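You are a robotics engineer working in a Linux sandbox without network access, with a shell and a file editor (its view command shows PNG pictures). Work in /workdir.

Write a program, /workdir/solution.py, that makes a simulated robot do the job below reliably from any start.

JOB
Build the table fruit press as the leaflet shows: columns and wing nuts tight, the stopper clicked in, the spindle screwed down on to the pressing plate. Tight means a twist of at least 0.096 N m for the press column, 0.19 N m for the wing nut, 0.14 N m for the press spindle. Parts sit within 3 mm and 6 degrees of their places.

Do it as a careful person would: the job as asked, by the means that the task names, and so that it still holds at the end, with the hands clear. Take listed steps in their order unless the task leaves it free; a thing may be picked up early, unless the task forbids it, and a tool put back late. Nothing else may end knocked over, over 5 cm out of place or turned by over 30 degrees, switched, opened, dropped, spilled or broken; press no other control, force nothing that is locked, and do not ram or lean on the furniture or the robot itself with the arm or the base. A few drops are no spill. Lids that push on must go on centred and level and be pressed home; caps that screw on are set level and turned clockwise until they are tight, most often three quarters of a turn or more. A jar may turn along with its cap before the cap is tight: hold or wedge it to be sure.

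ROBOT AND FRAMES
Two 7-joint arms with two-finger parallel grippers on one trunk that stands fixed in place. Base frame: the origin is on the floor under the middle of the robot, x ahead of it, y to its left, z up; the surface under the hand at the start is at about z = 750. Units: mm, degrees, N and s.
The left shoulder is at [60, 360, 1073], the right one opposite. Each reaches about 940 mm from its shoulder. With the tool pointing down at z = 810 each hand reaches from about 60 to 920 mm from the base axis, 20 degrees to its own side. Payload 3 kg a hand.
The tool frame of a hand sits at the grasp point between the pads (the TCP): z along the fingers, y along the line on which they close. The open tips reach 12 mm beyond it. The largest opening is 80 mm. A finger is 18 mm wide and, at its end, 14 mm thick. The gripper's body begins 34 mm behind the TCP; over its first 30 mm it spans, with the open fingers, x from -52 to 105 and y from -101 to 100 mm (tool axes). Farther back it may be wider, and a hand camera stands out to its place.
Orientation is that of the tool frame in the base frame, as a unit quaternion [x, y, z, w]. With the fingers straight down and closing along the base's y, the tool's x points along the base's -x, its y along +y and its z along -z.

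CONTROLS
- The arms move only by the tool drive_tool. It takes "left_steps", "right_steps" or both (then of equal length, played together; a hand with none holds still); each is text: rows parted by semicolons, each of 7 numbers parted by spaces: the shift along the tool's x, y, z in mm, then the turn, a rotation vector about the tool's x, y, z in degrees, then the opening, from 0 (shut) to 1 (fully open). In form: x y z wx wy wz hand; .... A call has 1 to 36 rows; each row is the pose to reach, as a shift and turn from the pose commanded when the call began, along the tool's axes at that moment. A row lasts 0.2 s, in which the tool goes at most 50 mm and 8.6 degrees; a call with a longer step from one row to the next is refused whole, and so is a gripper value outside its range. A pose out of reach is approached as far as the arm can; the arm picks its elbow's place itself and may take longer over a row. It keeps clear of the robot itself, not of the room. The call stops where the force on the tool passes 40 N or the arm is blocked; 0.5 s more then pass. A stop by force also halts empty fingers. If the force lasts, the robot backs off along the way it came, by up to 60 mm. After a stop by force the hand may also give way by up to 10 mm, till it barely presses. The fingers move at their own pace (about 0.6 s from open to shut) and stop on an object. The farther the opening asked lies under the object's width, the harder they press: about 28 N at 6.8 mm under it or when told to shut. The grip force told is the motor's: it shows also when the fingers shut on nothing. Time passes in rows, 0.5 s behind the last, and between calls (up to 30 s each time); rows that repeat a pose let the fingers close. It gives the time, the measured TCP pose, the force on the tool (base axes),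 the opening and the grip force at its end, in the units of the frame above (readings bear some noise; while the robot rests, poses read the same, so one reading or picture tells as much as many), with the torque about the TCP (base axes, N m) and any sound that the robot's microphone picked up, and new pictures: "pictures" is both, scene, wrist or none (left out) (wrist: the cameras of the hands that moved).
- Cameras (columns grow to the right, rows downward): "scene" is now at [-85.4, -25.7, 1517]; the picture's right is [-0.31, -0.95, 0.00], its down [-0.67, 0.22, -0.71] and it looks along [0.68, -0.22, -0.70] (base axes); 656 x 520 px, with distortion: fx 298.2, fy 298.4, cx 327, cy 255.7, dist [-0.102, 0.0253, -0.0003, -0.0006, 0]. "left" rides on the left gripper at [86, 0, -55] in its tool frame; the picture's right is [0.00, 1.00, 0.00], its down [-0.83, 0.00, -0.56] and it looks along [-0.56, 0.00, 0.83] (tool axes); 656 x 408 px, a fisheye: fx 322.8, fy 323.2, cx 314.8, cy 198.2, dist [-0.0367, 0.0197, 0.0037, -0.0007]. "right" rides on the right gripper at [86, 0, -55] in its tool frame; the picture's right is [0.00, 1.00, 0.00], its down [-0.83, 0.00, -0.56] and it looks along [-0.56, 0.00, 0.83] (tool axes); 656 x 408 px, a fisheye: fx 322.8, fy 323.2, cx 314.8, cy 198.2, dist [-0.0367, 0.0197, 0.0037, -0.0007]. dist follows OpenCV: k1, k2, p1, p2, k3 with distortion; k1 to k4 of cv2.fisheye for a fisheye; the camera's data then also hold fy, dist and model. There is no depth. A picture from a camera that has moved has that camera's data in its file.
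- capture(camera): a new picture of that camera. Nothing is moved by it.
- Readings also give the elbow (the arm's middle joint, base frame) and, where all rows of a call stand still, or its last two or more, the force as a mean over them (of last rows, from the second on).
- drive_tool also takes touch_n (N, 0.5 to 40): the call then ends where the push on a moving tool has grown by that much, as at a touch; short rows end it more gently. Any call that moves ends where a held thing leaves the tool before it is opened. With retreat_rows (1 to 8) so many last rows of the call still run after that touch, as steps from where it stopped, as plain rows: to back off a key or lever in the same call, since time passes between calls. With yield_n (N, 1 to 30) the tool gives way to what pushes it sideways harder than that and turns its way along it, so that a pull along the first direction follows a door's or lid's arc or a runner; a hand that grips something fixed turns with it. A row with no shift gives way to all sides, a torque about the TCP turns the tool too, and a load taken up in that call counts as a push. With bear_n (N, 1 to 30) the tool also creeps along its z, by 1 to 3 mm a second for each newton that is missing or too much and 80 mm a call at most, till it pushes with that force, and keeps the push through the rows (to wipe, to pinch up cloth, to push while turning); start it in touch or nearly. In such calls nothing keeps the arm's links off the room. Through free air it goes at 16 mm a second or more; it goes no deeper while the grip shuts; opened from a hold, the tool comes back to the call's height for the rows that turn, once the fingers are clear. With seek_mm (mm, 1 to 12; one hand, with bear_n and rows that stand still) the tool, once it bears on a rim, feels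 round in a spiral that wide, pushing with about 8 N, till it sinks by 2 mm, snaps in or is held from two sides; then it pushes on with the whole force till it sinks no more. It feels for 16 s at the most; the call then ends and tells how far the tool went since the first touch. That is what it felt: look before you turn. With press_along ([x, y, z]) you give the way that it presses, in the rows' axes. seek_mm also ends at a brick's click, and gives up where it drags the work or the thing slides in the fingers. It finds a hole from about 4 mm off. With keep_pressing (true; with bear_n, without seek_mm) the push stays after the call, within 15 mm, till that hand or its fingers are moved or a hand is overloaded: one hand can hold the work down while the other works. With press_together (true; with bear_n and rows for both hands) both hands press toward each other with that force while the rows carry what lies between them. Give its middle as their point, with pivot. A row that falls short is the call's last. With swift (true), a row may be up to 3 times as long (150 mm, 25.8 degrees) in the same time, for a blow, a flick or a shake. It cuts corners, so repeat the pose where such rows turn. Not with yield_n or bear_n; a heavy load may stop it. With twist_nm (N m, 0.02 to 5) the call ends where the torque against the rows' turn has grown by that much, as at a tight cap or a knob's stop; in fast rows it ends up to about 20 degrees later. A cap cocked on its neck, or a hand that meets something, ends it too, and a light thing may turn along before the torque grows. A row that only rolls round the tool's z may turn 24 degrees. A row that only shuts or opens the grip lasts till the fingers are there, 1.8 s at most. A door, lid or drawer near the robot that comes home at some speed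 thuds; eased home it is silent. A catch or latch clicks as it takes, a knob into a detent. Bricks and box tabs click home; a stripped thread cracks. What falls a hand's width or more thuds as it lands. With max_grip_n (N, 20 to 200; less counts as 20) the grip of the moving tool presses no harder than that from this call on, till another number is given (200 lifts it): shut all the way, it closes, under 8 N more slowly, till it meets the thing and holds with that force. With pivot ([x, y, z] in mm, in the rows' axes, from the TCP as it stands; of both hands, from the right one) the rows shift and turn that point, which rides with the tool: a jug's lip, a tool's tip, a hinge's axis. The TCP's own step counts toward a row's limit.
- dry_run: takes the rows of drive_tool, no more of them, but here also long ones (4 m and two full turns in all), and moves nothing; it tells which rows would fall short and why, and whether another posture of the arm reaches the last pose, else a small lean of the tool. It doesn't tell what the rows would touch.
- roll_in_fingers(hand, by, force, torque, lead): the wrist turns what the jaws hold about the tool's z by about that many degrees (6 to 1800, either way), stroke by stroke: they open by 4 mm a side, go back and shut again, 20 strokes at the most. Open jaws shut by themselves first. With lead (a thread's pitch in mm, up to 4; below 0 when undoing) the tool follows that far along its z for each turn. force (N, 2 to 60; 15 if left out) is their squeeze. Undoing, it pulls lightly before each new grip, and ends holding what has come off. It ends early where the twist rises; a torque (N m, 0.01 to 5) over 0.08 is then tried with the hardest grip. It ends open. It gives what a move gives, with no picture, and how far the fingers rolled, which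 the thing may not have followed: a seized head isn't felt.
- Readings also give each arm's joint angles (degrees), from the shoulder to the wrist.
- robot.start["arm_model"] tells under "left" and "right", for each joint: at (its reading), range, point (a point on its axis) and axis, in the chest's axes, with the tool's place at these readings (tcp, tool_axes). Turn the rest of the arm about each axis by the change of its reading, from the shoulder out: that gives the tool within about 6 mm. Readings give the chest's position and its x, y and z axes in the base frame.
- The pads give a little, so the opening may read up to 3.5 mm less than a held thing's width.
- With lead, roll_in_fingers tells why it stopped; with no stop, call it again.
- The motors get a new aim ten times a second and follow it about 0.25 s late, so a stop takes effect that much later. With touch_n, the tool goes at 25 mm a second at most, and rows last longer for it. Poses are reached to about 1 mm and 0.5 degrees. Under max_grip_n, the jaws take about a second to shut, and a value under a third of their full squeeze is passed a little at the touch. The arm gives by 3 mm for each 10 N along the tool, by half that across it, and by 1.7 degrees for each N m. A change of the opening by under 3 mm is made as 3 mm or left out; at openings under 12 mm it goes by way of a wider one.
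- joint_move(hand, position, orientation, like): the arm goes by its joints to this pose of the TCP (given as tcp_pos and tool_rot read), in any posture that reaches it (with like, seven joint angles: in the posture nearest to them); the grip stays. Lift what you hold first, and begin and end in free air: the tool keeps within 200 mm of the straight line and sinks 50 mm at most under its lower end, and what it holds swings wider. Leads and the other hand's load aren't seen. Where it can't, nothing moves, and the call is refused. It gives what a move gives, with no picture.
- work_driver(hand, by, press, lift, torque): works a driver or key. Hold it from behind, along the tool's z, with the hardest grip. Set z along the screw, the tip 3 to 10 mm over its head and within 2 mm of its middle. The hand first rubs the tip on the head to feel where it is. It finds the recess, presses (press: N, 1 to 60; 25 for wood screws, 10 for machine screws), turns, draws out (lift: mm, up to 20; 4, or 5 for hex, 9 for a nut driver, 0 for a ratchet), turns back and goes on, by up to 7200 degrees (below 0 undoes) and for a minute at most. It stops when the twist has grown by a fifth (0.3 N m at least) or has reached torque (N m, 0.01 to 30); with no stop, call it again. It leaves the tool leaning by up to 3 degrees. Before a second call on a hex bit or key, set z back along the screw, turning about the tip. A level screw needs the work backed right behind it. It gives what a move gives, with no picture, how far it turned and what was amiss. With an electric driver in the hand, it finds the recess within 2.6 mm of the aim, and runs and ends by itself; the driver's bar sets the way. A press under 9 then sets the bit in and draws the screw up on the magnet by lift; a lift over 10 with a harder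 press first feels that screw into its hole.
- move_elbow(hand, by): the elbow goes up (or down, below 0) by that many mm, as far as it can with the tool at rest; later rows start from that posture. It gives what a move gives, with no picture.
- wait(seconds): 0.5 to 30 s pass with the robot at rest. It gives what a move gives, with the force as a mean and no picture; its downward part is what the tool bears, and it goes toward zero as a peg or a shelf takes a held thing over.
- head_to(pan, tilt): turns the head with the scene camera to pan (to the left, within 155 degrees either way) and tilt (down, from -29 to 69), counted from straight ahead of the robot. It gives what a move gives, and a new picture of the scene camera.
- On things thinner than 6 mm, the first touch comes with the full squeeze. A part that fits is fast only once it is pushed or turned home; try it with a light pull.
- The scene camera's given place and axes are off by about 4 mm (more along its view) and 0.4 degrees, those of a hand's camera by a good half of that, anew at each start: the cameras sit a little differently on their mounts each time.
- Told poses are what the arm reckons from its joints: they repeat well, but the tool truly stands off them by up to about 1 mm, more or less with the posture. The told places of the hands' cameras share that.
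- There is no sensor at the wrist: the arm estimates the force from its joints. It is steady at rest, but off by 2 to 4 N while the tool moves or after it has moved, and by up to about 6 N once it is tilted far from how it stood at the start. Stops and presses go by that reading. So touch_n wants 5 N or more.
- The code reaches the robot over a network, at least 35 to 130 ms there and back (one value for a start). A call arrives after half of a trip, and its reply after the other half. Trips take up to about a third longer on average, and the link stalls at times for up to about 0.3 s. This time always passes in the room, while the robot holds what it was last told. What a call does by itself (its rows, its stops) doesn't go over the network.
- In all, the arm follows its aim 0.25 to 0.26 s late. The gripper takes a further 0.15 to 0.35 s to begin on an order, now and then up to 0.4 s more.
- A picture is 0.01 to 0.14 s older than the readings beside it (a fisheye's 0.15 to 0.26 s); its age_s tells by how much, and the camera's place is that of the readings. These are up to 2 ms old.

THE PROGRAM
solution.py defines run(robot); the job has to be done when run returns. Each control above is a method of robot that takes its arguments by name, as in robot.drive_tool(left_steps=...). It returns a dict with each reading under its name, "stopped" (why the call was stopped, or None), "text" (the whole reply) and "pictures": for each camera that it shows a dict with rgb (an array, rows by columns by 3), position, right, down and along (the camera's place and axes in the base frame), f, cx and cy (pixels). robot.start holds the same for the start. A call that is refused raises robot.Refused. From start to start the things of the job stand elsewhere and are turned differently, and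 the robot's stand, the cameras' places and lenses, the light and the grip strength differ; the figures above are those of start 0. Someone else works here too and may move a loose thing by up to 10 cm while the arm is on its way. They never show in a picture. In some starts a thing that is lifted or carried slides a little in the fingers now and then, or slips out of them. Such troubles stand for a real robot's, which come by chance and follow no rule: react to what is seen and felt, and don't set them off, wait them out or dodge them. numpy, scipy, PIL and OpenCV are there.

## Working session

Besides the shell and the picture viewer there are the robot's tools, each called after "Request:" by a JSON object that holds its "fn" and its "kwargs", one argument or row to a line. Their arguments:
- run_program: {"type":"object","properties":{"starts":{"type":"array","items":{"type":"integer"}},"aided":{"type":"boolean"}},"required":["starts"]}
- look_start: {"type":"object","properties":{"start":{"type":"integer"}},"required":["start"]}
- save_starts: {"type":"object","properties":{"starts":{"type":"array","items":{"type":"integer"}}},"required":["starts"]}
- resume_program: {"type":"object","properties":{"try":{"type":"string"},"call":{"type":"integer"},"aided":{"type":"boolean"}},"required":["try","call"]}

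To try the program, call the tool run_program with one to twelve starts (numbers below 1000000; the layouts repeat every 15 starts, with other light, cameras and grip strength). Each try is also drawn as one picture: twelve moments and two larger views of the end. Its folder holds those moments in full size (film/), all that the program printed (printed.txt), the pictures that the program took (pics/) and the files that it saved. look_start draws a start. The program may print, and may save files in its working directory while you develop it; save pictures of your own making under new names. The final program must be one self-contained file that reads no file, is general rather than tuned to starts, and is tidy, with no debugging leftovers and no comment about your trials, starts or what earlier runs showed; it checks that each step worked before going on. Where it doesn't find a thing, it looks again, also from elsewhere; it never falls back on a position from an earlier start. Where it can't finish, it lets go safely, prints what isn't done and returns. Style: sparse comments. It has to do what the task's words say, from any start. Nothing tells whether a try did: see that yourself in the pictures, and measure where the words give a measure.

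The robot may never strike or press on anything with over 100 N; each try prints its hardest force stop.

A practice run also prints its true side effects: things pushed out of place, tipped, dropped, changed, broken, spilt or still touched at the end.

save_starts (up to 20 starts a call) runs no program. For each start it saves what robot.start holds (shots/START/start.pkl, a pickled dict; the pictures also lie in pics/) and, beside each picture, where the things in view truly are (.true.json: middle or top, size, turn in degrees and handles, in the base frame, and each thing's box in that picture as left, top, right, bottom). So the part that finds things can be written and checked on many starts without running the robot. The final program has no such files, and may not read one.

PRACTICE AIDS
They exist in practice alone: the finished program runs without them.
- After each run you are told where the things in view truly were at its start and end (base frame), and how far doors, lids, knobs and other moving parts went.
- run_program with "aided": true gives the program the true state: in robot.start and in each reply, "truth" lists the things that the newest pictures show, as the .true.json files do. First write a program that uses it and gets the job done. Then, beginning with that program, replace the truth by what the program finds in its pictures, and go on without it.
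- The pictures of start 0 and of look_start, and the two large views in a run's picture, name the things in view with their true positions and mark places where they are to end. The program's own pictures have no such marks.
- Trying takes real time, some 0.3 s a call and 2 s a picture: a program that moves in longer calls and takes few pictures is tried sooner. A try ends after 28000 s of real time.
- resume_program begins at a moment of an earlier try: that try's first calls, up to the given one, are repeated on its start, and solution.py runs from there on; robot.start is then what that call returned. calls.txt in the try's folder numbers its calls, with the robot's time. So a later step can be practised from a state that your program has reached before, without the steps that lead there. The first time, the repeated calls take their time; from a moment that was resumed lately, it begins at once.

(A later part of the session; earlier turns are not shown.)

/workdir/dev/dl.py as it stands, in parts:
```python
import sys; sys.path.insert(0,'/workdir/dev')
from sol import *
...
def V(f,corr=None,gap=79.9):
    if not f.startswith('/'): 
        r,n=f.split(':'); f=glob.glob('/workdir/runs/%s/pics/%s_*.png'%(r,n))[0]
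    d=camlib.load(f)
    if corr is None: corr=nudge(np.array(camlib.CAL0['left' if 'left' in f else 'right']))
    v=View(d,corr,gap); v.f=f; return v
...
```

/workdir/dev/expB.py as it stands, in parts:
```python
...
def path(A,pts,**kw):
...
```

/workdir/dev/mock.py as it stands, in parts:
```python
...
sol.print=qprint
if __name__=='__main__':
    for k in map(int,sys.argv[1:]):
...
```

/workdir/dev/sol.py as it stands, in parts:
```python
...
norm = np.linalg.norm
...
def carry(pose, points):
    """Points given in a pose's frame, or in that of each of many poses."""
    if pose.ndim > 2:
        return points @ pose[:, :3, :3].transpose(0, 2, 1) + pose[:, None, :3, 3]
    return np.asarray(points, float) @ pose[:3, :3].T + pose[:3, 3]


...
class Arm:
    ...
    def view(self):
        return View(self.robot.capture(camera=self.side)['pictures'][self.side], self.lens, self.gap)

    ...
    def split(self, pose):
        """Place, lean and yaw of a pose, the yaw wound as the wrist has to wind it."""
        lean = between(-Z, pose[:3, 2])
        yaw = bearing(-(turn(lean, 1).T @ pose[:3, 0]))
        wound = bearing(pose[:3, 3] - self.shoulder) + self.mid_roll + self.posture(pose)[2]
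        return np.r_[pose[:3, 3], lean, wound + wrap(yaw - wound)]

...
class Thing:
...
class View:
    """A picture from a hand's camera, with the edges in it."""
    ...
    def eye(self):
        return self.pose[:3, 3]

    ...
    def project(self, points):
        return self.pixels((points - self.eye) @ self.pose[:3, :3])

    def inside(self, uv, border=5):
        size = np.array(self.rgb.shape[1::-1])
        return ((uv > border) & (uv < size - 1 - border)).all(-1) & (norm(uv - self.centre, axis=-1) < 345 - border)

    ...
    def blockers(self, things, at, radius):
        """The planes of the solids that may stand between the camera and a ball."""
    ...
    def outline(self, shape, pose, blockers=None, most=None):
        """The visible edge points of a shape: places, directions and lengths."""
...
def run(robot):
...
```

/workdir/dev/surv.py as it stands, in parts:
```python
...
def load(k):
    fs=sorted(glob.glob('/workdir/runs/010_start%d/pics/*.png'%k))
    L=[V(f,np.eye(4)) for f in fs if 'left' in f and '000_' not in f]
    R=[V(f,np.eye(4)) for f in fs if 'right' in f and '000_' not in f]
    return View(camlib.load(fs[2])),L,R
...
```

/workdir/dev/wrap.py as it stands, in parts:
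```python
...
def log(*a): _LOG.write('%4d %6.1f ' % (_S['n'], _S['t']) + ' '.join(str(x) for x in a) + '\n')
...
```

```bash
cd /workdir; cat > dev/ev.py <<'E'
"""python3 dev/ev.py RUN EV[:r] ...  -> /tmp/ev.png ; red = start pose, cyan = result"""
import sys,pickle,re,os
sys.path.insert(0,'/workdir/dev')
from dl import *
def folder(r): return glob.glob('/workdir/runs/%s'%r)[0]
def pics(r):
    d=folder(r); caps=[int(l.split()[0]) for l in open(d+'/log.txt') if ' .capture ' in l or ' head_to' in l]
    fs=sorted(f for f in glob.glob(d+'/pics/*.png') if not os.path.basename(f).startswith('000_'))
    fs.sort(key=lambda f:int(os.path.basename(f).split('_')[0]))
    return dict(zip(caps,fs))
def events(r): return pickle.load(open(folder(r)+'/events.pkl','rb'))
def unpack(r,k):
    e=events(r)[k]; P=pics(r); views=[]
    for n,side,pose,gap in e['views']:
        if side=='scene': continue
        v=View(camlib.load(P[n]),np.eye(4),gap); v.pose=pose; v.n=n; views.append(v)
    return e,getattr(sol,e['shape']),views,[Thing(getattr(sol,s),p) for s,p in e['things']]
def tile(v,shape,poses,things,at,r,size=330):
    rp=r*323/norm(at-v.eye); s=size/2/rp; o=v.project(np.array(at,float))-rp
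    im=cv2.warpAffine(np.float32(v.rgb),np.float32([[s,0,-o[0]*s],[0,s,-o[1]*s]]),(size,size),flags=cv2.INTER_CUBIC)
    im=np.ascontiguousarray((255*np.clip(im/255,0,1)**.8).astype(np.uint8))
    for pose,col in poses:
        if pose is None: continue
        b=v.blockers(things,carry(pose,shape.middle),shape.radius)
        Pp,T,L=v.outline(shape,pose,b)
        for p,q in zip(v.project(Pp-T*.4),v.project(Pp+T*.4)):
            cv2.line(im,tuple(((p-o)*s*16).astype(int)),tuple(((q-o)*s*16).astype(int)),col,1,cv2.LINE_AA,4)
    return im
def save(ims,cols=4,f='/tmp/ev.png'):
    h=max(i.shape[0] for i in ims); w=max(i.shape[1] for i in ims); rows=-(-len(ims)//cols); out=np.zeros((rows*h,min(cols,len(ims))*w,3),np.uint8)
    for k,i in enumerate(ims): out[k//cols*h:k//cols*h+i.shape[0],k%cols*w:k%cols*w+i.shape[1]]=i
    cv2.imwrite(f,out[...,::-1])
if __name__=='__main__':
    ims=[]; run=None
    for a in sys.argv[1:]:
        if '_' in a: run=a; continue
        k,*r=a.split(':'); e,shape,views,things=unpack(run,int(k)); p=e['p1'] if e['p1'] is not None else e['p0']
        at=carry(p,shape.middle)
        for v in sorted([v for v in views if v.inside(v.project(at))],key=lambda v:norm(v.eye-at))[:int(r[1]) if len(r)>1 else 3]:
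            im=tile(v,shape,[(e['p0'],(255,0,0)),(e['p1'],(0,255,255))],things,at,float(r[0]) if r and r[0] else shape.radius*1.3+14)
            cv2.putText(im,'%s EV%s n%d %.2f'%(run[-7:],k,v.n,e['score']),(3,14),0,.45,(0,255,0),1); ims.append(im)
    save(ims)
E
python3 dev/ev.py 013_start4 25:35:1 26:35 28:35:1 30:45 32:45 34:45 24:35:2
```

```text
(no output)
```

View /tmp/ev.png

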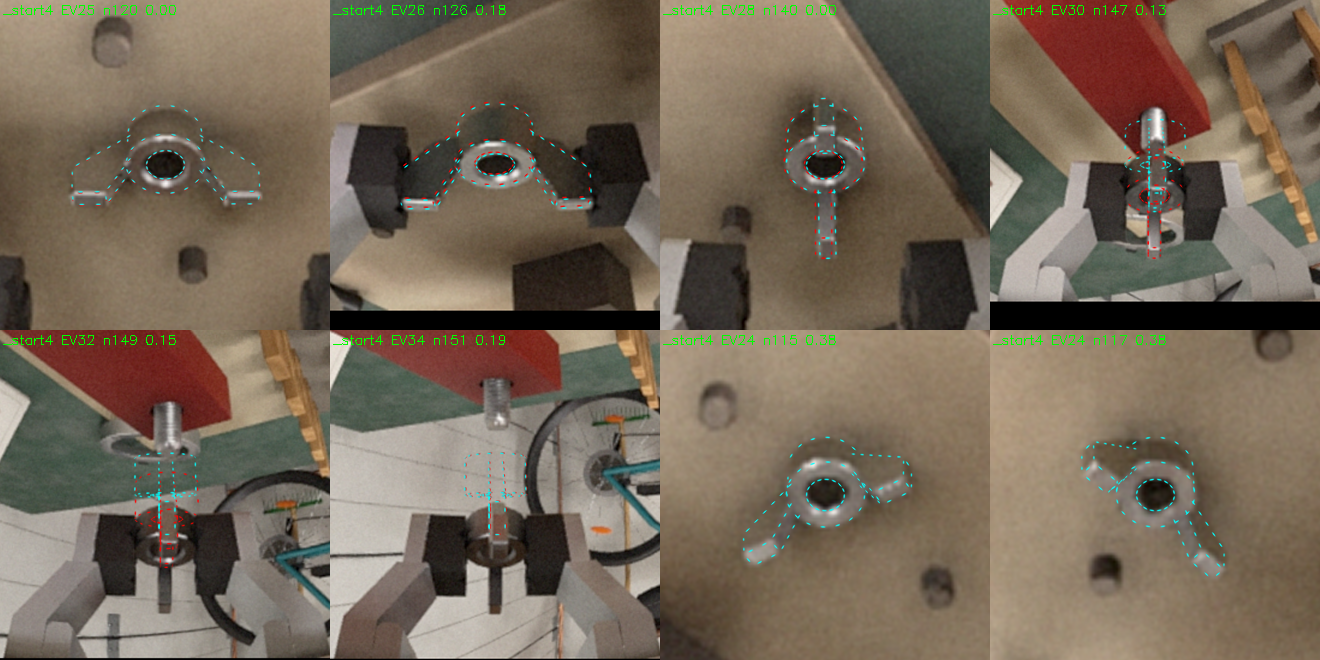

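```bash
cd /workdir; cut -c1-185 runs/013_start7/log.txt | sed -n '42,400p' | grep -v "\.capture" | sed 's/stopped in row \([0-9]*\) ([a-z]* hand): the /STOP\1 /; s/  */ /g'
```

```text
 34 42.5 EV5 fit:take_stock LEAFLET 0.00 [894.8 30. 750. ] t0.1 y7 d[4.7 0.1 0. ] r[0.1 0. 0.2] 
 34 42.5 EV6 take_stock HOOP 0.53 [737.3 218.8 761.7] t0.0 y46 | est-true [ 0.3 -0.2 0.2] tilt 0
 34 42.5 EV7 take_stock PLATE 0.52 [ 722.4 -429. 761.9] t0.3 y9 | est-true [-0.5 0.8 0.2] tilt 0
 34 42.5 EV8 take_stock SPINDLE 0.33 [ 817.2 -333.7 766.9] t85.4 y-172 
 34 42.5 EV9 take_stock NUT 0.42 [ 683.1 -332.3 761.8] t0.0 y-54 
 34 42.5 EV10 take_stock NUT 0.33 [ 477.4 -399.8 763.2] t125.8 y-62 
 34 42.5 EV11 take_stock STOPPER 0.31 [ 723.6 -302.1 768.9] t86.1 y-171 | est-true [-1.3 -0.1 0.2] tilt 85
 34 42.5 lens [(array([ 2.2, -0.1, 2.3]), array([ 0.3, 0.1, -0.2])), (array([-0.5, 0.1, 2.8]), array([ 0.1, -0.1, 0.1]))]
 34 42.5 real 1286
 34 42.5 > mount stopper
 34 42.5 > find stopper
 35 46.2 .l park/go n15 [ 379.6 540.8 1098.6] L0 Y0 g80.0 F [-0. -1. -0.] T0.02 q [9, 5, -34] 
 36 50.1 .r travel/go n13 [ 714.2 -308.8 880.6] L0 Y75 g80.0 F [-1. -2. -0.] T0.05 q [-36, 29, -88] 
 38 54.4 .r travel/go n12 [ 697.8 -270.1 880.7] L0 Y-30 g80.0 F [-2. 1. -0.] T0.03 q [-53, 44, 11] 
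 39 54.4 EV12 find STOPPER 0.45 [ 724.4 -302.6 769.3] t86.7 y-170 | est-true [-0.7 -0.7 0.3] tilt 85
 39 54.4 > plan stopper
 40 54.4 .dry right every row is in reach
 40 54.4 LEG right c9.8 [ 719.4 -272.5 777.9] L18 Y-81 -> spot[ 603. -450.4 777.9] L18 Y30 grip[ 0.6 6.9 31. ] w17.5 short4
 40 54.4 > pick stopper
 41 88.7 .r travel/go n10 [ 721.5 -283.1 811.1] L18 Y-80 g29.2 F [-1. -2. 0.] T-0.10 q [-47, 64, 47] 
 42 88.7 EV13 fit:pick STOPPER 0.00 [ 724.4 -302.9 768.8] t86.6 y-170 d[-0.1 -0.3 -0.5] r[ 0.1 -0.1 0. ] | est-true [-0.8 -1. -0.1] tilt 85
 42 88.7 agreement 0.36
 43 90.3 .r transfer/pick n1 [ 720.9 -281.2 800.6] L18 Y-80 g29.2 F [-2. -1. -1.] T-0.15 q [-46, 65, 47] 
 44 91.3 .r pick/settle n1 [ 720.4 -279.8 800.5] L18 Y-80 g29.2 F [-2. -1. 1.] T-0.15 q [-46, 65, 47] 
 45 93.8 .r pick/feel n6 [ 719.5 -273.1 776.8] L18 Y-80 g29.2 F [ 0. -1. 1.] T-0.08 q [-44, 66, 47] 
 46 95.6 .r pick/fingers n2 [ 719.3 -272.7 776.9] L19 Y-80 g16.4 F [-0. -0. 1.] T-0.11 q [-44, 66, 46] 
 47 96.8 .r transfer/pick n2 [ 718.9 -272.7 800.7] L19 Y-80 g16.4 F [-2. 0. 1.] T-0.21 q [-45, 64, 47] 
 47 96.8 > put
 48 101.8 .r travel/go n18 [ 602.6 -450.9 786.8] L18 Y30 g16.4 F [-1. -0. 0.] T0.04 q [-44, 26, -52] 
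 49 101.8 EV14 see_load STOPPER 0.20 [ 626.1 -437.5 784.1] t112.0 y-62 d[-3.1 -1.9 5.3] r[ 12.5 -21.7 -0. ] | est-true [-1.4 -0.4 -3.1] tilt 86
 50 104.5 .r transfer/put n6 [ 609.1 -447.2 801.7] L42 Y30 g16.4 F [-8. 0. 8.] T0.18 q [-45, 13, -43] 
 51 104.5 EV15 see_load STOPPER 0.16 [ 631.7 -434.7 779. ] t85.8 y-59 d[ 1.9 0.9 -9.5] r[-1.4 2.4 -0. ] | est-true [ -0.9 -0.3 -11.6] tilt 62
 52 106.5 .r transfer/put n3 [ 606.6 -448. 801.9] L41 Y30 g16.4 F [-1. -0. 1.] T0.05 q [-45, 13, -44] 
 53 106.5 EV16 see_load STOPPER 0.13 [ 629.2 -434.9 779.6] t86.8 y-59 d[-0.1 0.1 0. ] r[ 0. -0. 0.] | est-true [ -0.4 -0.5 -11.3] tilt 63
 53 106.5 > enter
 54 108.1 .r put/enter n1 [ 607.5 -447.8 796.9] L40 Y30 g16.4 F [-2. -2. 5.] T-0.05 q [-45, 14, -43] 
 55 109.9 .r enter/settle n1 [ 607.3 -448. 795.7] L39 Y30 g16.4 F [-4. 2. 10.] T0.26 q [-45, 14, -43] 
 56 110.9 .r enter/settle n1 [ 605.7 -448.1 793.7] L39 Y30 g16.4 F [-6. -2. 8.] T0.02 q [-45, 14, -43] 
 57 111.9 .r enter/settle n1 [ 605.2 -448.7 793.5] L39 Y30 g16.4 F [-7. 1. 8.] T0.33 q [-45, 14, -43] 
 58 113.2 .r enter/feel n3 [ 606.5 -448.8 791.5] L38 Y30 g16.4 F [-5. -1. 1.] T0.12 q [-45, 14, -43] STOP2 force on the tool changed by as much as was
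 58 113.2 < enter True left 1.1
 59 114.9 .r let_go/fingers n2 [ 606.7 -448.8 791.8] L38 Y30 g29.2 F [-2. -0. -1.] T0.10 q [-45, 14, -43] 
 60 117.1 .r let_go/back_off n4 [ 624.5 -437.5 819.4] L38 Y30 g29.2 F [-3. -2. -0.] T0.09 q [-45, 13, -42] 
 61 118.7 .r back_off/raise_elbow n1 [ 625. -437.9 819.3] L38 Y30 g29.2 F [-2. -2. 1.] T0.14 q [-22, -5, -30] 
 61 118.7 > find stopper
 62 121.0 .r travel/go n7 [ 588. -452.1 880.9] L0 Y15 g79.6 F [-1. 0. 0.] T-0.12 q [-21, 10, -32] 
 64 124.0 .r travel/go n8 [ 627.1 -467.8 881. ] L0 Y120 g79.6 F [-2. -0. 2.] T0.05 q [-3, 1, -131] 
 65 124.0 EV17 find STOPPER 0.40 [ 627.6 -440.6 768.8] t85.4 y-56 | est-true [-0.3 0.7 -0.7] tilt 85
 65 124.0 > plan stopper
 66 124.0 .dry right every row is in reach
 66 124.0 LEG right c3.9 [ 600.2 -459.1 777.8] L33 Y34 -> seat[552.7 -56.5 813.9] L53 Y150 grip[-0. 6.4 33.6] w17.5 short4
 66 124.0 > pick stopper
 67 128.6 .r travel/go n10 [ 584.2 -469. 806.4] L33 Y34 g29.2 F [-1. -0. -1.] T-0.12 q [8, 87, -130] 
 68 128.6 EV18 fit:pick STOPPER 0.00 [ 627.6 -440.7 769. ] t84.6 y-56 d[ 0. -0.1 0.3] r[-0.3 0.8 -0.3] | est-true [-0.3 0.7 -0.2] tilt 85
 68 128.6 agreement 0.28
 69 130.6 .r transfer/pick n1 [ 589.7 -465.7 798.7] L32 Y33 g29.2 F [-1. 2. 1.] T-0.18 q [8, 86, -128] 
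 70 132.6 .r pick/feel n6 [ 600.6 -459.4 778.9] L32 Y33 g29.2 F [-2. -1. -0.] T0.00 q [9, 89, -130] 
 71 134.3 .r pick/fingers n2 [ 600.5 -459.4 779.1] L32 Y33 g16.4 F [-2. -1. 1.] T0.00 q [9, 89, -130] 
 72 135.5 .r transfer/pick n2 [ 599.7 -459.2 802.4] L32 Y33 g16.4 F [-0. -0. 0.] T-0.05 q [8, 85, -125] 
 72 135.5 > put
 73 141.7 .r travel/go n19 [552.6 -56.4 846. ] L52 Y150 g16.4 F [-3. 0. 0.] T0.04 q [-66, 43, -120] 
 74 141.7 EV19 fit:see_load BASE 0.00 [629.3 -59.5 761.7] t0.0 y0 d[-0. 0. 0.] r[-0. -0. 0.1] 
 74 141.7 EV20 see_load STOPPER 0.23 [561.9 -61.8 802.2] t5.4 y60 d[ 3.5 -2. -10. ] r[-2.8 -4.9 0. ] | est-true [ 1.4 -0.9 -9.7] tilt 2
 75 143.8 .r transfer/put n3 [553.1 -56.1 847.3] L47 Y150 g16.4 F [-1. -2. 0.] T0.16 q [-65, 43, -124] 
 76 143.8 EV21 fit:see_load BASE 0.00 [629. -59.1 761.7] t0.0 y0 d[-0.2 0.4 0. ] r[-0. -0. 0.1] 
 76 143.8 EV22 see_load STOPPER 0.32 [558.1 -58.9 799.5] t0.2 y60 d[-0.8 0.4 -3.2] r[-0. -0.1 -0. ] | est-true [ 0.1 0.1 -13.3] tilt 7
 77 146.5 .r transfer/put n3 [553.1 -56.1 847.3] L47 Y150 g16.4 F [-1. -2. 0.] T0.15 q [-65, 43, -124] 
 78 146.5 EV23 fit:see_load BASE 0.00 [629. -59.1 761.7] t0.0 y0 d[ 0. -0. 0.] r[-0. -0. 0.] 
 78 146.5 EV24 see_load STOPPER 0.34 [558.1 -58.9 799.5] t0.2 y60 d[-0. -0. 0.] r[-0. -0. -0.] | est-true [ 0.1 0.1 -13.3] tilt 7
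 78 146.5 > enter
 79 148.2 .r put/enter n1 [553.9 -57.1 837.2] L47 Y150 g16.4 F [-3. -1. 1.] T0.23 q [-64, 44, -123] 
 80 149.2 .r enter/settle n1 [552.5 -55.9 837.3] L47 Y150 g16.4 F [-3. -1. 0.] T0.14 q [-64, 43, -123] 
 81 150.2 .r enter/settle n1 [552.5 -55.8 837.3] L47 Y150 g16.4 F [-3. -0. 0.] T0.14 q [-64, 43, -123] 
 82 151.2 .r enter/settle n1 [553.8 -57.1 836.1] L47 Y150 g16.4 F [-2. -0. -0.] T0.12 q [-64, 43, -123] 
 83 152.6 .r enter/feel n3 [553.4 -57.5 823.6] L47 Y150 g16.4 F [-1. -0. 1.] T0.08 q [-62, 44, -123] 
 83 152.6 < enter True left -4.4
 84 154.6 .r let_go/fingers n2 [553.3 -57.5 823.7] L47 Y150 g29.2 F [-1. -0. 1.] T0.09 q [-62, 44, -123] 
 85 156.2 .r let_go/back_off n4 [531.3 -44.9 847.5] L47 Y150 g29.2 F [-1. -3. 1.] T0.11 q [-66, 43, -122] 
 86 159.4 .r back_off/raise_elbow n1 [531.7 -44.5 847.7] L47 Y150 g29.2 F [-1. -2. -0.] T0.15 q [-26, -68, -45] 
 86 159.4 > confirm stopper
 87 159.4 EV25 inspect STOPPER 0.28 [558.1 -59.4 781. ] t0.2 y60 d[0.1 0. 0.7] r[-0.2 0.1 -0. ] | est-true [-0.9 0.7 0.2] tilt 0
 87 159.4 < confirm True 
 87 159.4 > click_in stopper
 88 162.6 .r travel/go n9 [557.9 -59.5 852.8] L0 Y75 g0.0 F [-3. -2. 1.] T-0.03 q [-4, 3, -46] 
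 89 165.4 .r click_in/feel n7 [557.7 -59.9 832. ] L0 Y75 g0.0 F [-4. -3. 2.] T-0.02 q [-3, 3, -46] STOP7 force on the tool changed by as much as was as
 90 167.0 .r click_in/bear n4 [558.5 -59.2 831.8] L0 Y75 g0.0 F [-6. -4. 15.] T-0.02 q [-3, 3, -46] 
 91 168.6 .r click_in/bear n4 [558.7 -59.1 831.6] L0 Y75 g0.0 F [-7. -4. 21.] T-0.01 q [-3, 3, -46] 
 92 169.9 .r click_in/bear n4 [558.7 -58.4 830.7] L0 Y75 g10.1 F [-1. 0. -0.] T-0.04 q [-3, 3, -46] STOP3 force on the tool passed its limit at 40 N (t
 93 171.5 .r click_in/back_off n4 [559.3 -58.9 865.5] L0 Y75 g0.0 F [-1. -1. -1.] T-0.05 q [-3, 2, -45] 
 94 174.3 .r click_in/fingers n2 [559.4 -58.8 865.4] L0 Y75 g60.5 F [-1. -0. -1.] T-0.06 q [-3, 2, -45] 
 94 174.3 > confirm stopper
 95 174.3 EV26 inspect STOPPER 0.35 [558. -59.6 779.3] t0.6 y60 d[ 0. -0.1 -1.7] r[0.6 0.1 0.2] | est-true [-0.9 0.2 -0.5] tilt 0
 95 174.3 < confirm True 
 95 174.3 real 1763
 95 174.3 > find nut
 96 178.2 .r travel/go n12 [ 447.9 -418.1 866.5] L0 Y30 g80.0 F [-0. -0. -1.] T-0.06 q [-22, -1, -37] 
 98 181.0 .r travel/go n8 [ 488.9 -423.1 867.1] L0 Y135 g80.0 F [-1. 0. 1.] T0.04 q [-18, 3, -145] 
 99 181.0 EV27 find NUT 0.34 [ 477.3 -399.3 762.8] t123.7 y-62 
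 99 181.0 > plan nut
 100 181.0 .dry right every row is in reach
 100 181.0 LEG right c22.6 R [ 467.5 -404.5 764.3] L3 Y12 -> spot[ 505.8 -551.3 764.1] L2 Y14 grip[-0.1 7.4 8.4] w38.4 short6
 100 181.0 > pick nut
 101 192.8 .r travel/go n11 [ 469.6 -404.3 798.7] L3 Y12 g49.9 F [-0. -0. -0.] T0.01 q [-21, 15, -29] 
 102 192.8 EV28 fit:pick NUT 0.00 [ 477.4 -399.4 763.4] t123.3 y-63 d[ 0.2 -0.1 0.6] r[-0.1 0.4 -0.9] 
 102 192.8 agreement 0.33
 103 194.9 .r transfer/pick n1 [ 468.8 -404.2 788.9] L3 Y12 g49.9 F [-2. -0. -0.] T-0.05 q [-19, 17, -29] 
 104 196.9 .r pick/feel n6 [ 467.6 -403.9 765.6] L3 Y12 g49.9 F [-2. 0. 1.] T0.04 q [-15, 21, -32] 
 105 198.7 .r pick/fingers n2 [ 467.6 -404. 765.4] L3 Y12 g12.5 F [-1. 0. 1.] T0.04 q [-15, 21, -32] 
 106 200.3 .r pick/fingers n2 [ 467.6 -404. 765.5] L3 Y12 g50.3 F [-1. 1. 0.] T0.05 q [-15, 21, -32] 
 106 200.3 PRINT nut: the fingers did not shut on it
 107 201.4 .r free_hand/fingers n2 [ 467.6 -404. 765.4] L3 Y12 g50.3 F [-1. 1. 1.] T0.04 q [-15, 21, -32] 
 108 203.1 .r free_hand/back_off n4 [ 469.9 -404.3 800.4] L3 Y12 g50.3 F [-2. -0. 1.] T-0.09 q [-21, 14, -28] 
 108 203.1 > find nut
 109 205.7 .r travel/go n5 [ 444.2 -409.5 867.7] L0 Y15 g80.0 F [-1. -0. -1.] T-0.02 q [-30, -3, -19] 
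 111 208.5 .r travel/go n8 [ 483. -426.1 868.4] L0 Y120 g80.0 F [-1. 1. 1.] T0.01 q [-28, 3, -131] 
 112 208.5 EV29 find NUT 0.30 [ 472.8 -401.8 758.8] t94.2 y167 
 112 208.5 > plan nut
 112 208.5 > find spindle
 113 225.9 .r travel/go n12 [ 830.8 -313.7 880.1] L0 Y135 g80.0 F [-1. 1. -0.] T-0.16 q [-17, 16, -138] 
 115 229.5 .r travel/go n8 [ 789.2 -307.2 880.8] L0 Y30 g80.0 F [-1. -2. 0.] T-0.04 q [-35, 31, -41] 
 116 229.5 EV30 find SPINDLE 0.35 [ 815.4 -335.2 768.3] t86.8 y-174 
 116 229.5 > plan spindle
 117 229.5 .dry right every row is in reach
 117 229.5 LEG right c11.8 R [ 811. -289.3 781.7] L49 Y96 -> stand[ 606.9 -372.3 809.6] L37 Y45 grip[ 2.9 10.4 46.9] w11.5 short9
 117 229.5 > pick spindle
 118 238.8 .r travel/go n12 [ 808.1 -263.4 804.6] L49 Y96 g18.7 F [-1. 0. -0.] T0.20 q [-40, -8, -70] 
 119 238.8 EV31 fit:pick SPINDLE 0.00 [ 815.4 -335.2 768. ] t87.0 y-174 d[ 0. 0. -0.3] r[-0.2 0.1 0. ] 
 119 238.8 agreement 0.08
 119 238.8 PRINT spindle: it is no longer where it was
 120 241.2 .r free_hand/fingers n2 [ 808.1 -263.5 804.7] L49 Y96 g18.7 F [-1. 0. -0.] T0.20 q [-40, -8, -70] 
 121 242.9 .r free_hand/back_off n4 [ 805.7 -236.5 827.2] L49 Y96 g18.7 F [-3. -2. 0.] T0.35 q [-40, -8, -70] 
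 122 244.4 .r back_off/raise_elbow n1 [ 805.8 -236.6 827.5] L49 Y96 g18.7 F [-2. -2. 2.] T0.31 q [-21, -27, -64] 
 122 244.4 > find spindle
 123 247.3 .r travel/go n10 [ 798.4 -318.6 880.1] L0 Y60 g80.0 F [-1. -1. -0.] T-0.04 q [-6, 5, -59] 
 125 250.6 .r travel/go n8 [ 793.5 -277.4 880.9] L0 Y-45 g80.0 F [-1. -2. 0.] T-0.04 q [-22, 20, 41] 
 126 250.6 EV32 find SPINDLE 0.34 [ 815.8 -335.3 767.7] t86.2 y-173 
 126 250.6 > plan spindle
 127 250.6 .dry right every row is in reach
 127 250.6 LEG right c12.8 R [ 811.3 -291.4 775.6] L4 Y96 -> spot[ 754.8 -273. 778. ] L6 Y-61 grip[ 1.4 4.8 44.5] w11.5 short2
 127 250.6 > pick spindle
 128 261.1 .r travel/go n13 [ 810.8 -288.8 810.5] L3 Y96 g23.8 F [-0. -2. -0.] T-0.01 q [0, -4, -87] 
 129 261.1 EV33 fit:pick SPINDLE 0.00 [ 816. -335.3 767.3] t86.5 y-173 d[ 0.2 0. -0.4] r[-0.4 -0. 0.2] 
 129 261.1 agreement 0.13
 130 262.6 .r transfer/pick n1 [ 810.8 -289.5 799. ] L4 Y96 g23.8 F [-3. -0. 2.] T-0.06 q [0, -4, -87] 
 131 264.7 .r pick/feel n6 [ 811.7 -291.5 775.4] L4 Y96 g23.8 F [-1. -1. 0.] T0.03 q [0, -4, -87] 
 132 266.7 .r pick/fingers n2 [ 811.7 -291.6 775.5] L4 Y96 g10.9 F [ 0. -1. 1.] T0.03 q [0, -4, -87] 
 133 267.9 .r transfer/pick n2 [ 811.4 -291.7 798.7] L4 Y96 g10.9 F [-0. 1. -0.] T-0.07 q [0, -4, -87] 
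 133 267.9 > put
 134 273.0 .r travel/go n21 [ 754.6 -273.1 788.1] L5 Y-61 g10.9 F [-1. -1. -1.] T-0.06 q [-22, 24, 55] 
 135 273.0 EV34 see_load SPINDLE 0.11 [ 733.1 -235.5 780.2] t86.5 y30 d[ 0.2 -0.4 0.7] r[0.5 0.3 0.1] 
 135 273.0 > enter
 136 275.0 .r put/enter n1 [ 755. -272. 781.7] L5 Y-61 g10.9 F [-1. 0. -0.] T0.04 q [-21, 24, 55] 
 137 276.0 .r enter/settle n1 [ 753.8 -272.3 781.1] L5 Y-61 g10.9 F [-2. -0. -2.] T0.05 q [-21, 24, 55] 
 138 277.0 .r enter/settle n1 [ 754.6 -272.2 780.4] L5 Y-61 g10.9 F [-3. -0. -2.] T0.05 q [-21, 24, 55] 
 139 277.9 .r enter/settle n1 [ 754.4 -272.3 781.2] L5 Y-61 g10.9 F [-3. -0. -3.] T0.03 q [-21, 24, 55] 
 140 279.5 .r enter/feel n3 [ 754.5 -273.1 776.3] L5 Y-61 g10.9 F [-2. -0. -1.] T0.06 q [-21, 24, 55] STOP3 force on the tool changed by as much as was 
 140 279.5 < enter True left -1.9
 141 281.1 .r let_go/fingers n2 [ 754.6 -273.1 776.7] L5 Y-61 g23.8 F [-2. -0. 0.] T0.04 q [-21, 24, 55] 
 142 282.7 .r let_go/back_off n4 [ 757.2 -273.2 811.2] L5 Y-61 g23.8 F [-2. 0. -0.] T-0.11 q [-22, 23, 55] 
 142 282.7 > find spindle
 143 284.7 .r travel/go n6 [ 729.5 -256.6 881.2] L0 Y-30 g80.0 F [-2. -0. -1.] T-0.03 q [-19, 15, 29] 
 145 288.6 .r travel/go n13 [ 752.5 -296.1 881.1] L0 Y90 g80.0 F [-2. -1. 2.] T0.10 q [0, 0, -84] 
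 146 288.6 EV35 find SPINDLE 0.36 [ 729.9 -236.1 777.2] t93.5 y31 
 146 288.6 > plan spindle
 147 288.6 .dry right every row is in reach
 147 288.6 LEG right c12.4 R [ 752.8 -273.8 777.5] L4 Y121 -> spot[ 754.6 -273.2 777.5] L4 Y120 grip[ 0.5 3. 44. ] w11.5 short0
 147 288.6 > pick spindle
 148 296.8 .r travel/go n6 [ 754.1 -276.2 812.8] L4 Y121 g23.4 F [-2. -0. 0.] T-0.07 q [7, -3, -113] 
 149 296.8 EV36 fit:pick SPINDLE 0.00 [ 730. -235.4 777.2] t93.4 y30 d[ 0.1 0.7 -0. ] r[-0.4 0.6 -0.7] 
 149 296.8 agreement 0.29
 150 298.6 .r transfer/pick n1 [ 753.2 -274.4 802. ] L4 Y121 g23.4 F [-2. 0. 0.] T0.00 q [7, -3, -112] 
 151 300.6 .r pick/feel n6 [ 753.1 -273.8 777. ] L4 Y121 g23.4 F [ 0. -1. 1.] T-0.06 q [5, -1, -113] 
 152 301.6 .r pick/settle n1 [ 751.9 -272.8 777.2] L4 Y121 g23.4 F [-1. 1. 1.] T-0.07 q [5, -1, -113] 
 153 302.6 .r pick/settle n1 [ 752.6 -273.4 777.3] L4 Y121 g23.4 F [-2. 0. 0.] T-0.15 q [5, -1, -113] 
 154 304.4 .r pick/fingers n2 [ 752.6 -273. 777.4] L4 Y121 g10.9 F [-3. 0. 1.] T-0.15 q [5, -2, -113] 
 155 306.2 .r transfer/pick n2 [ 752.5 -273.4 801.5] L4 Y121 g10.9 F [ 1. -1. -1.] T-0.09 q [6, -1, -113] 
 155 306.2 > put
 156 308.0 .r travel/go n5 [ 754.1 -272.9 787.1] L4 Y120 g10.9 F [-1. -1. -1.] T-0.13 q [6, -1, -113] 
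 157 308.0 EV37 see_load SPINDLE 0.46 [ 731.9 -234.8 775. ] t83.7 y31 d[ -0.1 0.2 -12. ] r[-8.6 -4.9 -0.3] 
 158 310.2 .r transfer/put n4 [ 755.2 -274.1 791.8] L14 Y120 g10.9 F [-2. 0. -2.] T-0.14 q [11, 4, -119] 
 159 310.2 EV38 see_load SPINDLE 0.45 [ 732.3 -235. 787.2] t93.5 y30 d[ 0. -0.2 -0.1] r[0.1 0. 0.1] 
 159 310.2 > enter
 160 311.8 .r put/enter n1 [ 755.5 -274.2 785.2] L14 Y120 g10.9 F [-2. -1. -0.] T-0.10 q [11, 3, -119] 
 161 313.2 .r enter/feel n3 [ 755.6 -273.8 781.4] L14 Y120 g10.9 F [ 1. -2. 1.] T-0.05 q [11, 3, -119] STOP3 force on the tool changed by as much as wa
 161 313.2 < enter True left -0.4
 162 314.9 .r let_go/fingers n2 [ 755.7 -273.8 781.6] L14 Y120 g23.8 F [ 1. -2. 2.] T-0.08 q [11, 3, -119] 
 163 316.5 .r let_go/back_off n4 [ 759.5 -281.1 816. ] L14 Y120 g23.8 F [0. 0. 2.] T-0.06 q [11, 3, -119] 
 163 316.5 > find spindle
 164 318.5 .r travel/go n6 [ 771.8 -287.8 885.4] L0 Y135 g80.0 F [-2. 0. -0.] T-0.10 q [9, -7, -124] 
 166 322.6 .r travel/go n14 [ 726. -268.6 884.9] L0 Y0 g80.0 F [-2. -1. 1.] T0.05 q [-13, 9, 1] 
 167 322.6 EV39 find SPINDLE 0.40 [ 733. -233.6 771.4] t89.7 y30 
 167 322.6 > plan spindle
 168 322.6 .dry right every row is in reach
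 168 322.6 LEG right c10.9 R [ 755.6 -273. 783.2] L30 Y120 -> stand[ 607.9 -374.2 808.3] L60 Y-125 grip[ 1.1 11.5 45.5] w11.5 short9
 168 322.6 > pick spindle
 169 331.3 .r travel/go n14 [ 764.3 -288.2 813.7] L30 Y120 g23.0 F [-0. 0. -1.] T0.01 q [15, 13, -126] 
 170 331.3 EV40 fit:pick SPINDLE 0.00 [ 732.8 -233.5 771.4] t89.5 y30 d[-0.1 0.1 -0. ] r[-0.2 -0.1 -0.1] 
 170 331.3 agreement 0.25
 171 332.9 .r transfer/pick n1 [ 761.6 -283.3 805. ] L30 Y120 g23.0 F [-0. -1. 0.] T0.02 q [15, 13, -126] 
 172 334.9 .r pick/feel n6 [ 755.2 -272.8 782.8] L30 Y120 g23.0 F [-1. -0. 1.] T-0.04 q [15, 13, -126] 
 173 335.9 .r pick/feel n1 [ 755.6 -273.2 780.5] L30 Y120 g23.0 F [-2. 0. 1.] T-0.07 q [15, 13, -126] 
 174 337.7 .r pick/fingers n2 [ 755.4 -273.1 780.7] L29 Y120 g10.5 F [-2. 2. 1.] T-0.05 q [15, 13, -126] 
 175 339.0 .r transfer/pick n2 [ 754.9 -273. 803.7] L30 Y120 g10.9 F [-2. -0. -2.] T-0.20 q [15, 13, -125] 
 175 339.0 > put
 176 345.1 .r travel/go n26 [ 609.4 -371.8 842.9] L60 Y-125 g10.9 F [ 0. -0. -1.] T-0.04 q [3, 95, 28] 
 176 345.1 PRINT time cap
```

```bash
cd /workdir; python3 dev/ev.py 013_start7 14 20 22 28:40:1 27:40:2 29:40:2 31::1 34 35::1 37 38 39::1 40::1 33::1
```

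```text
(no output)
```

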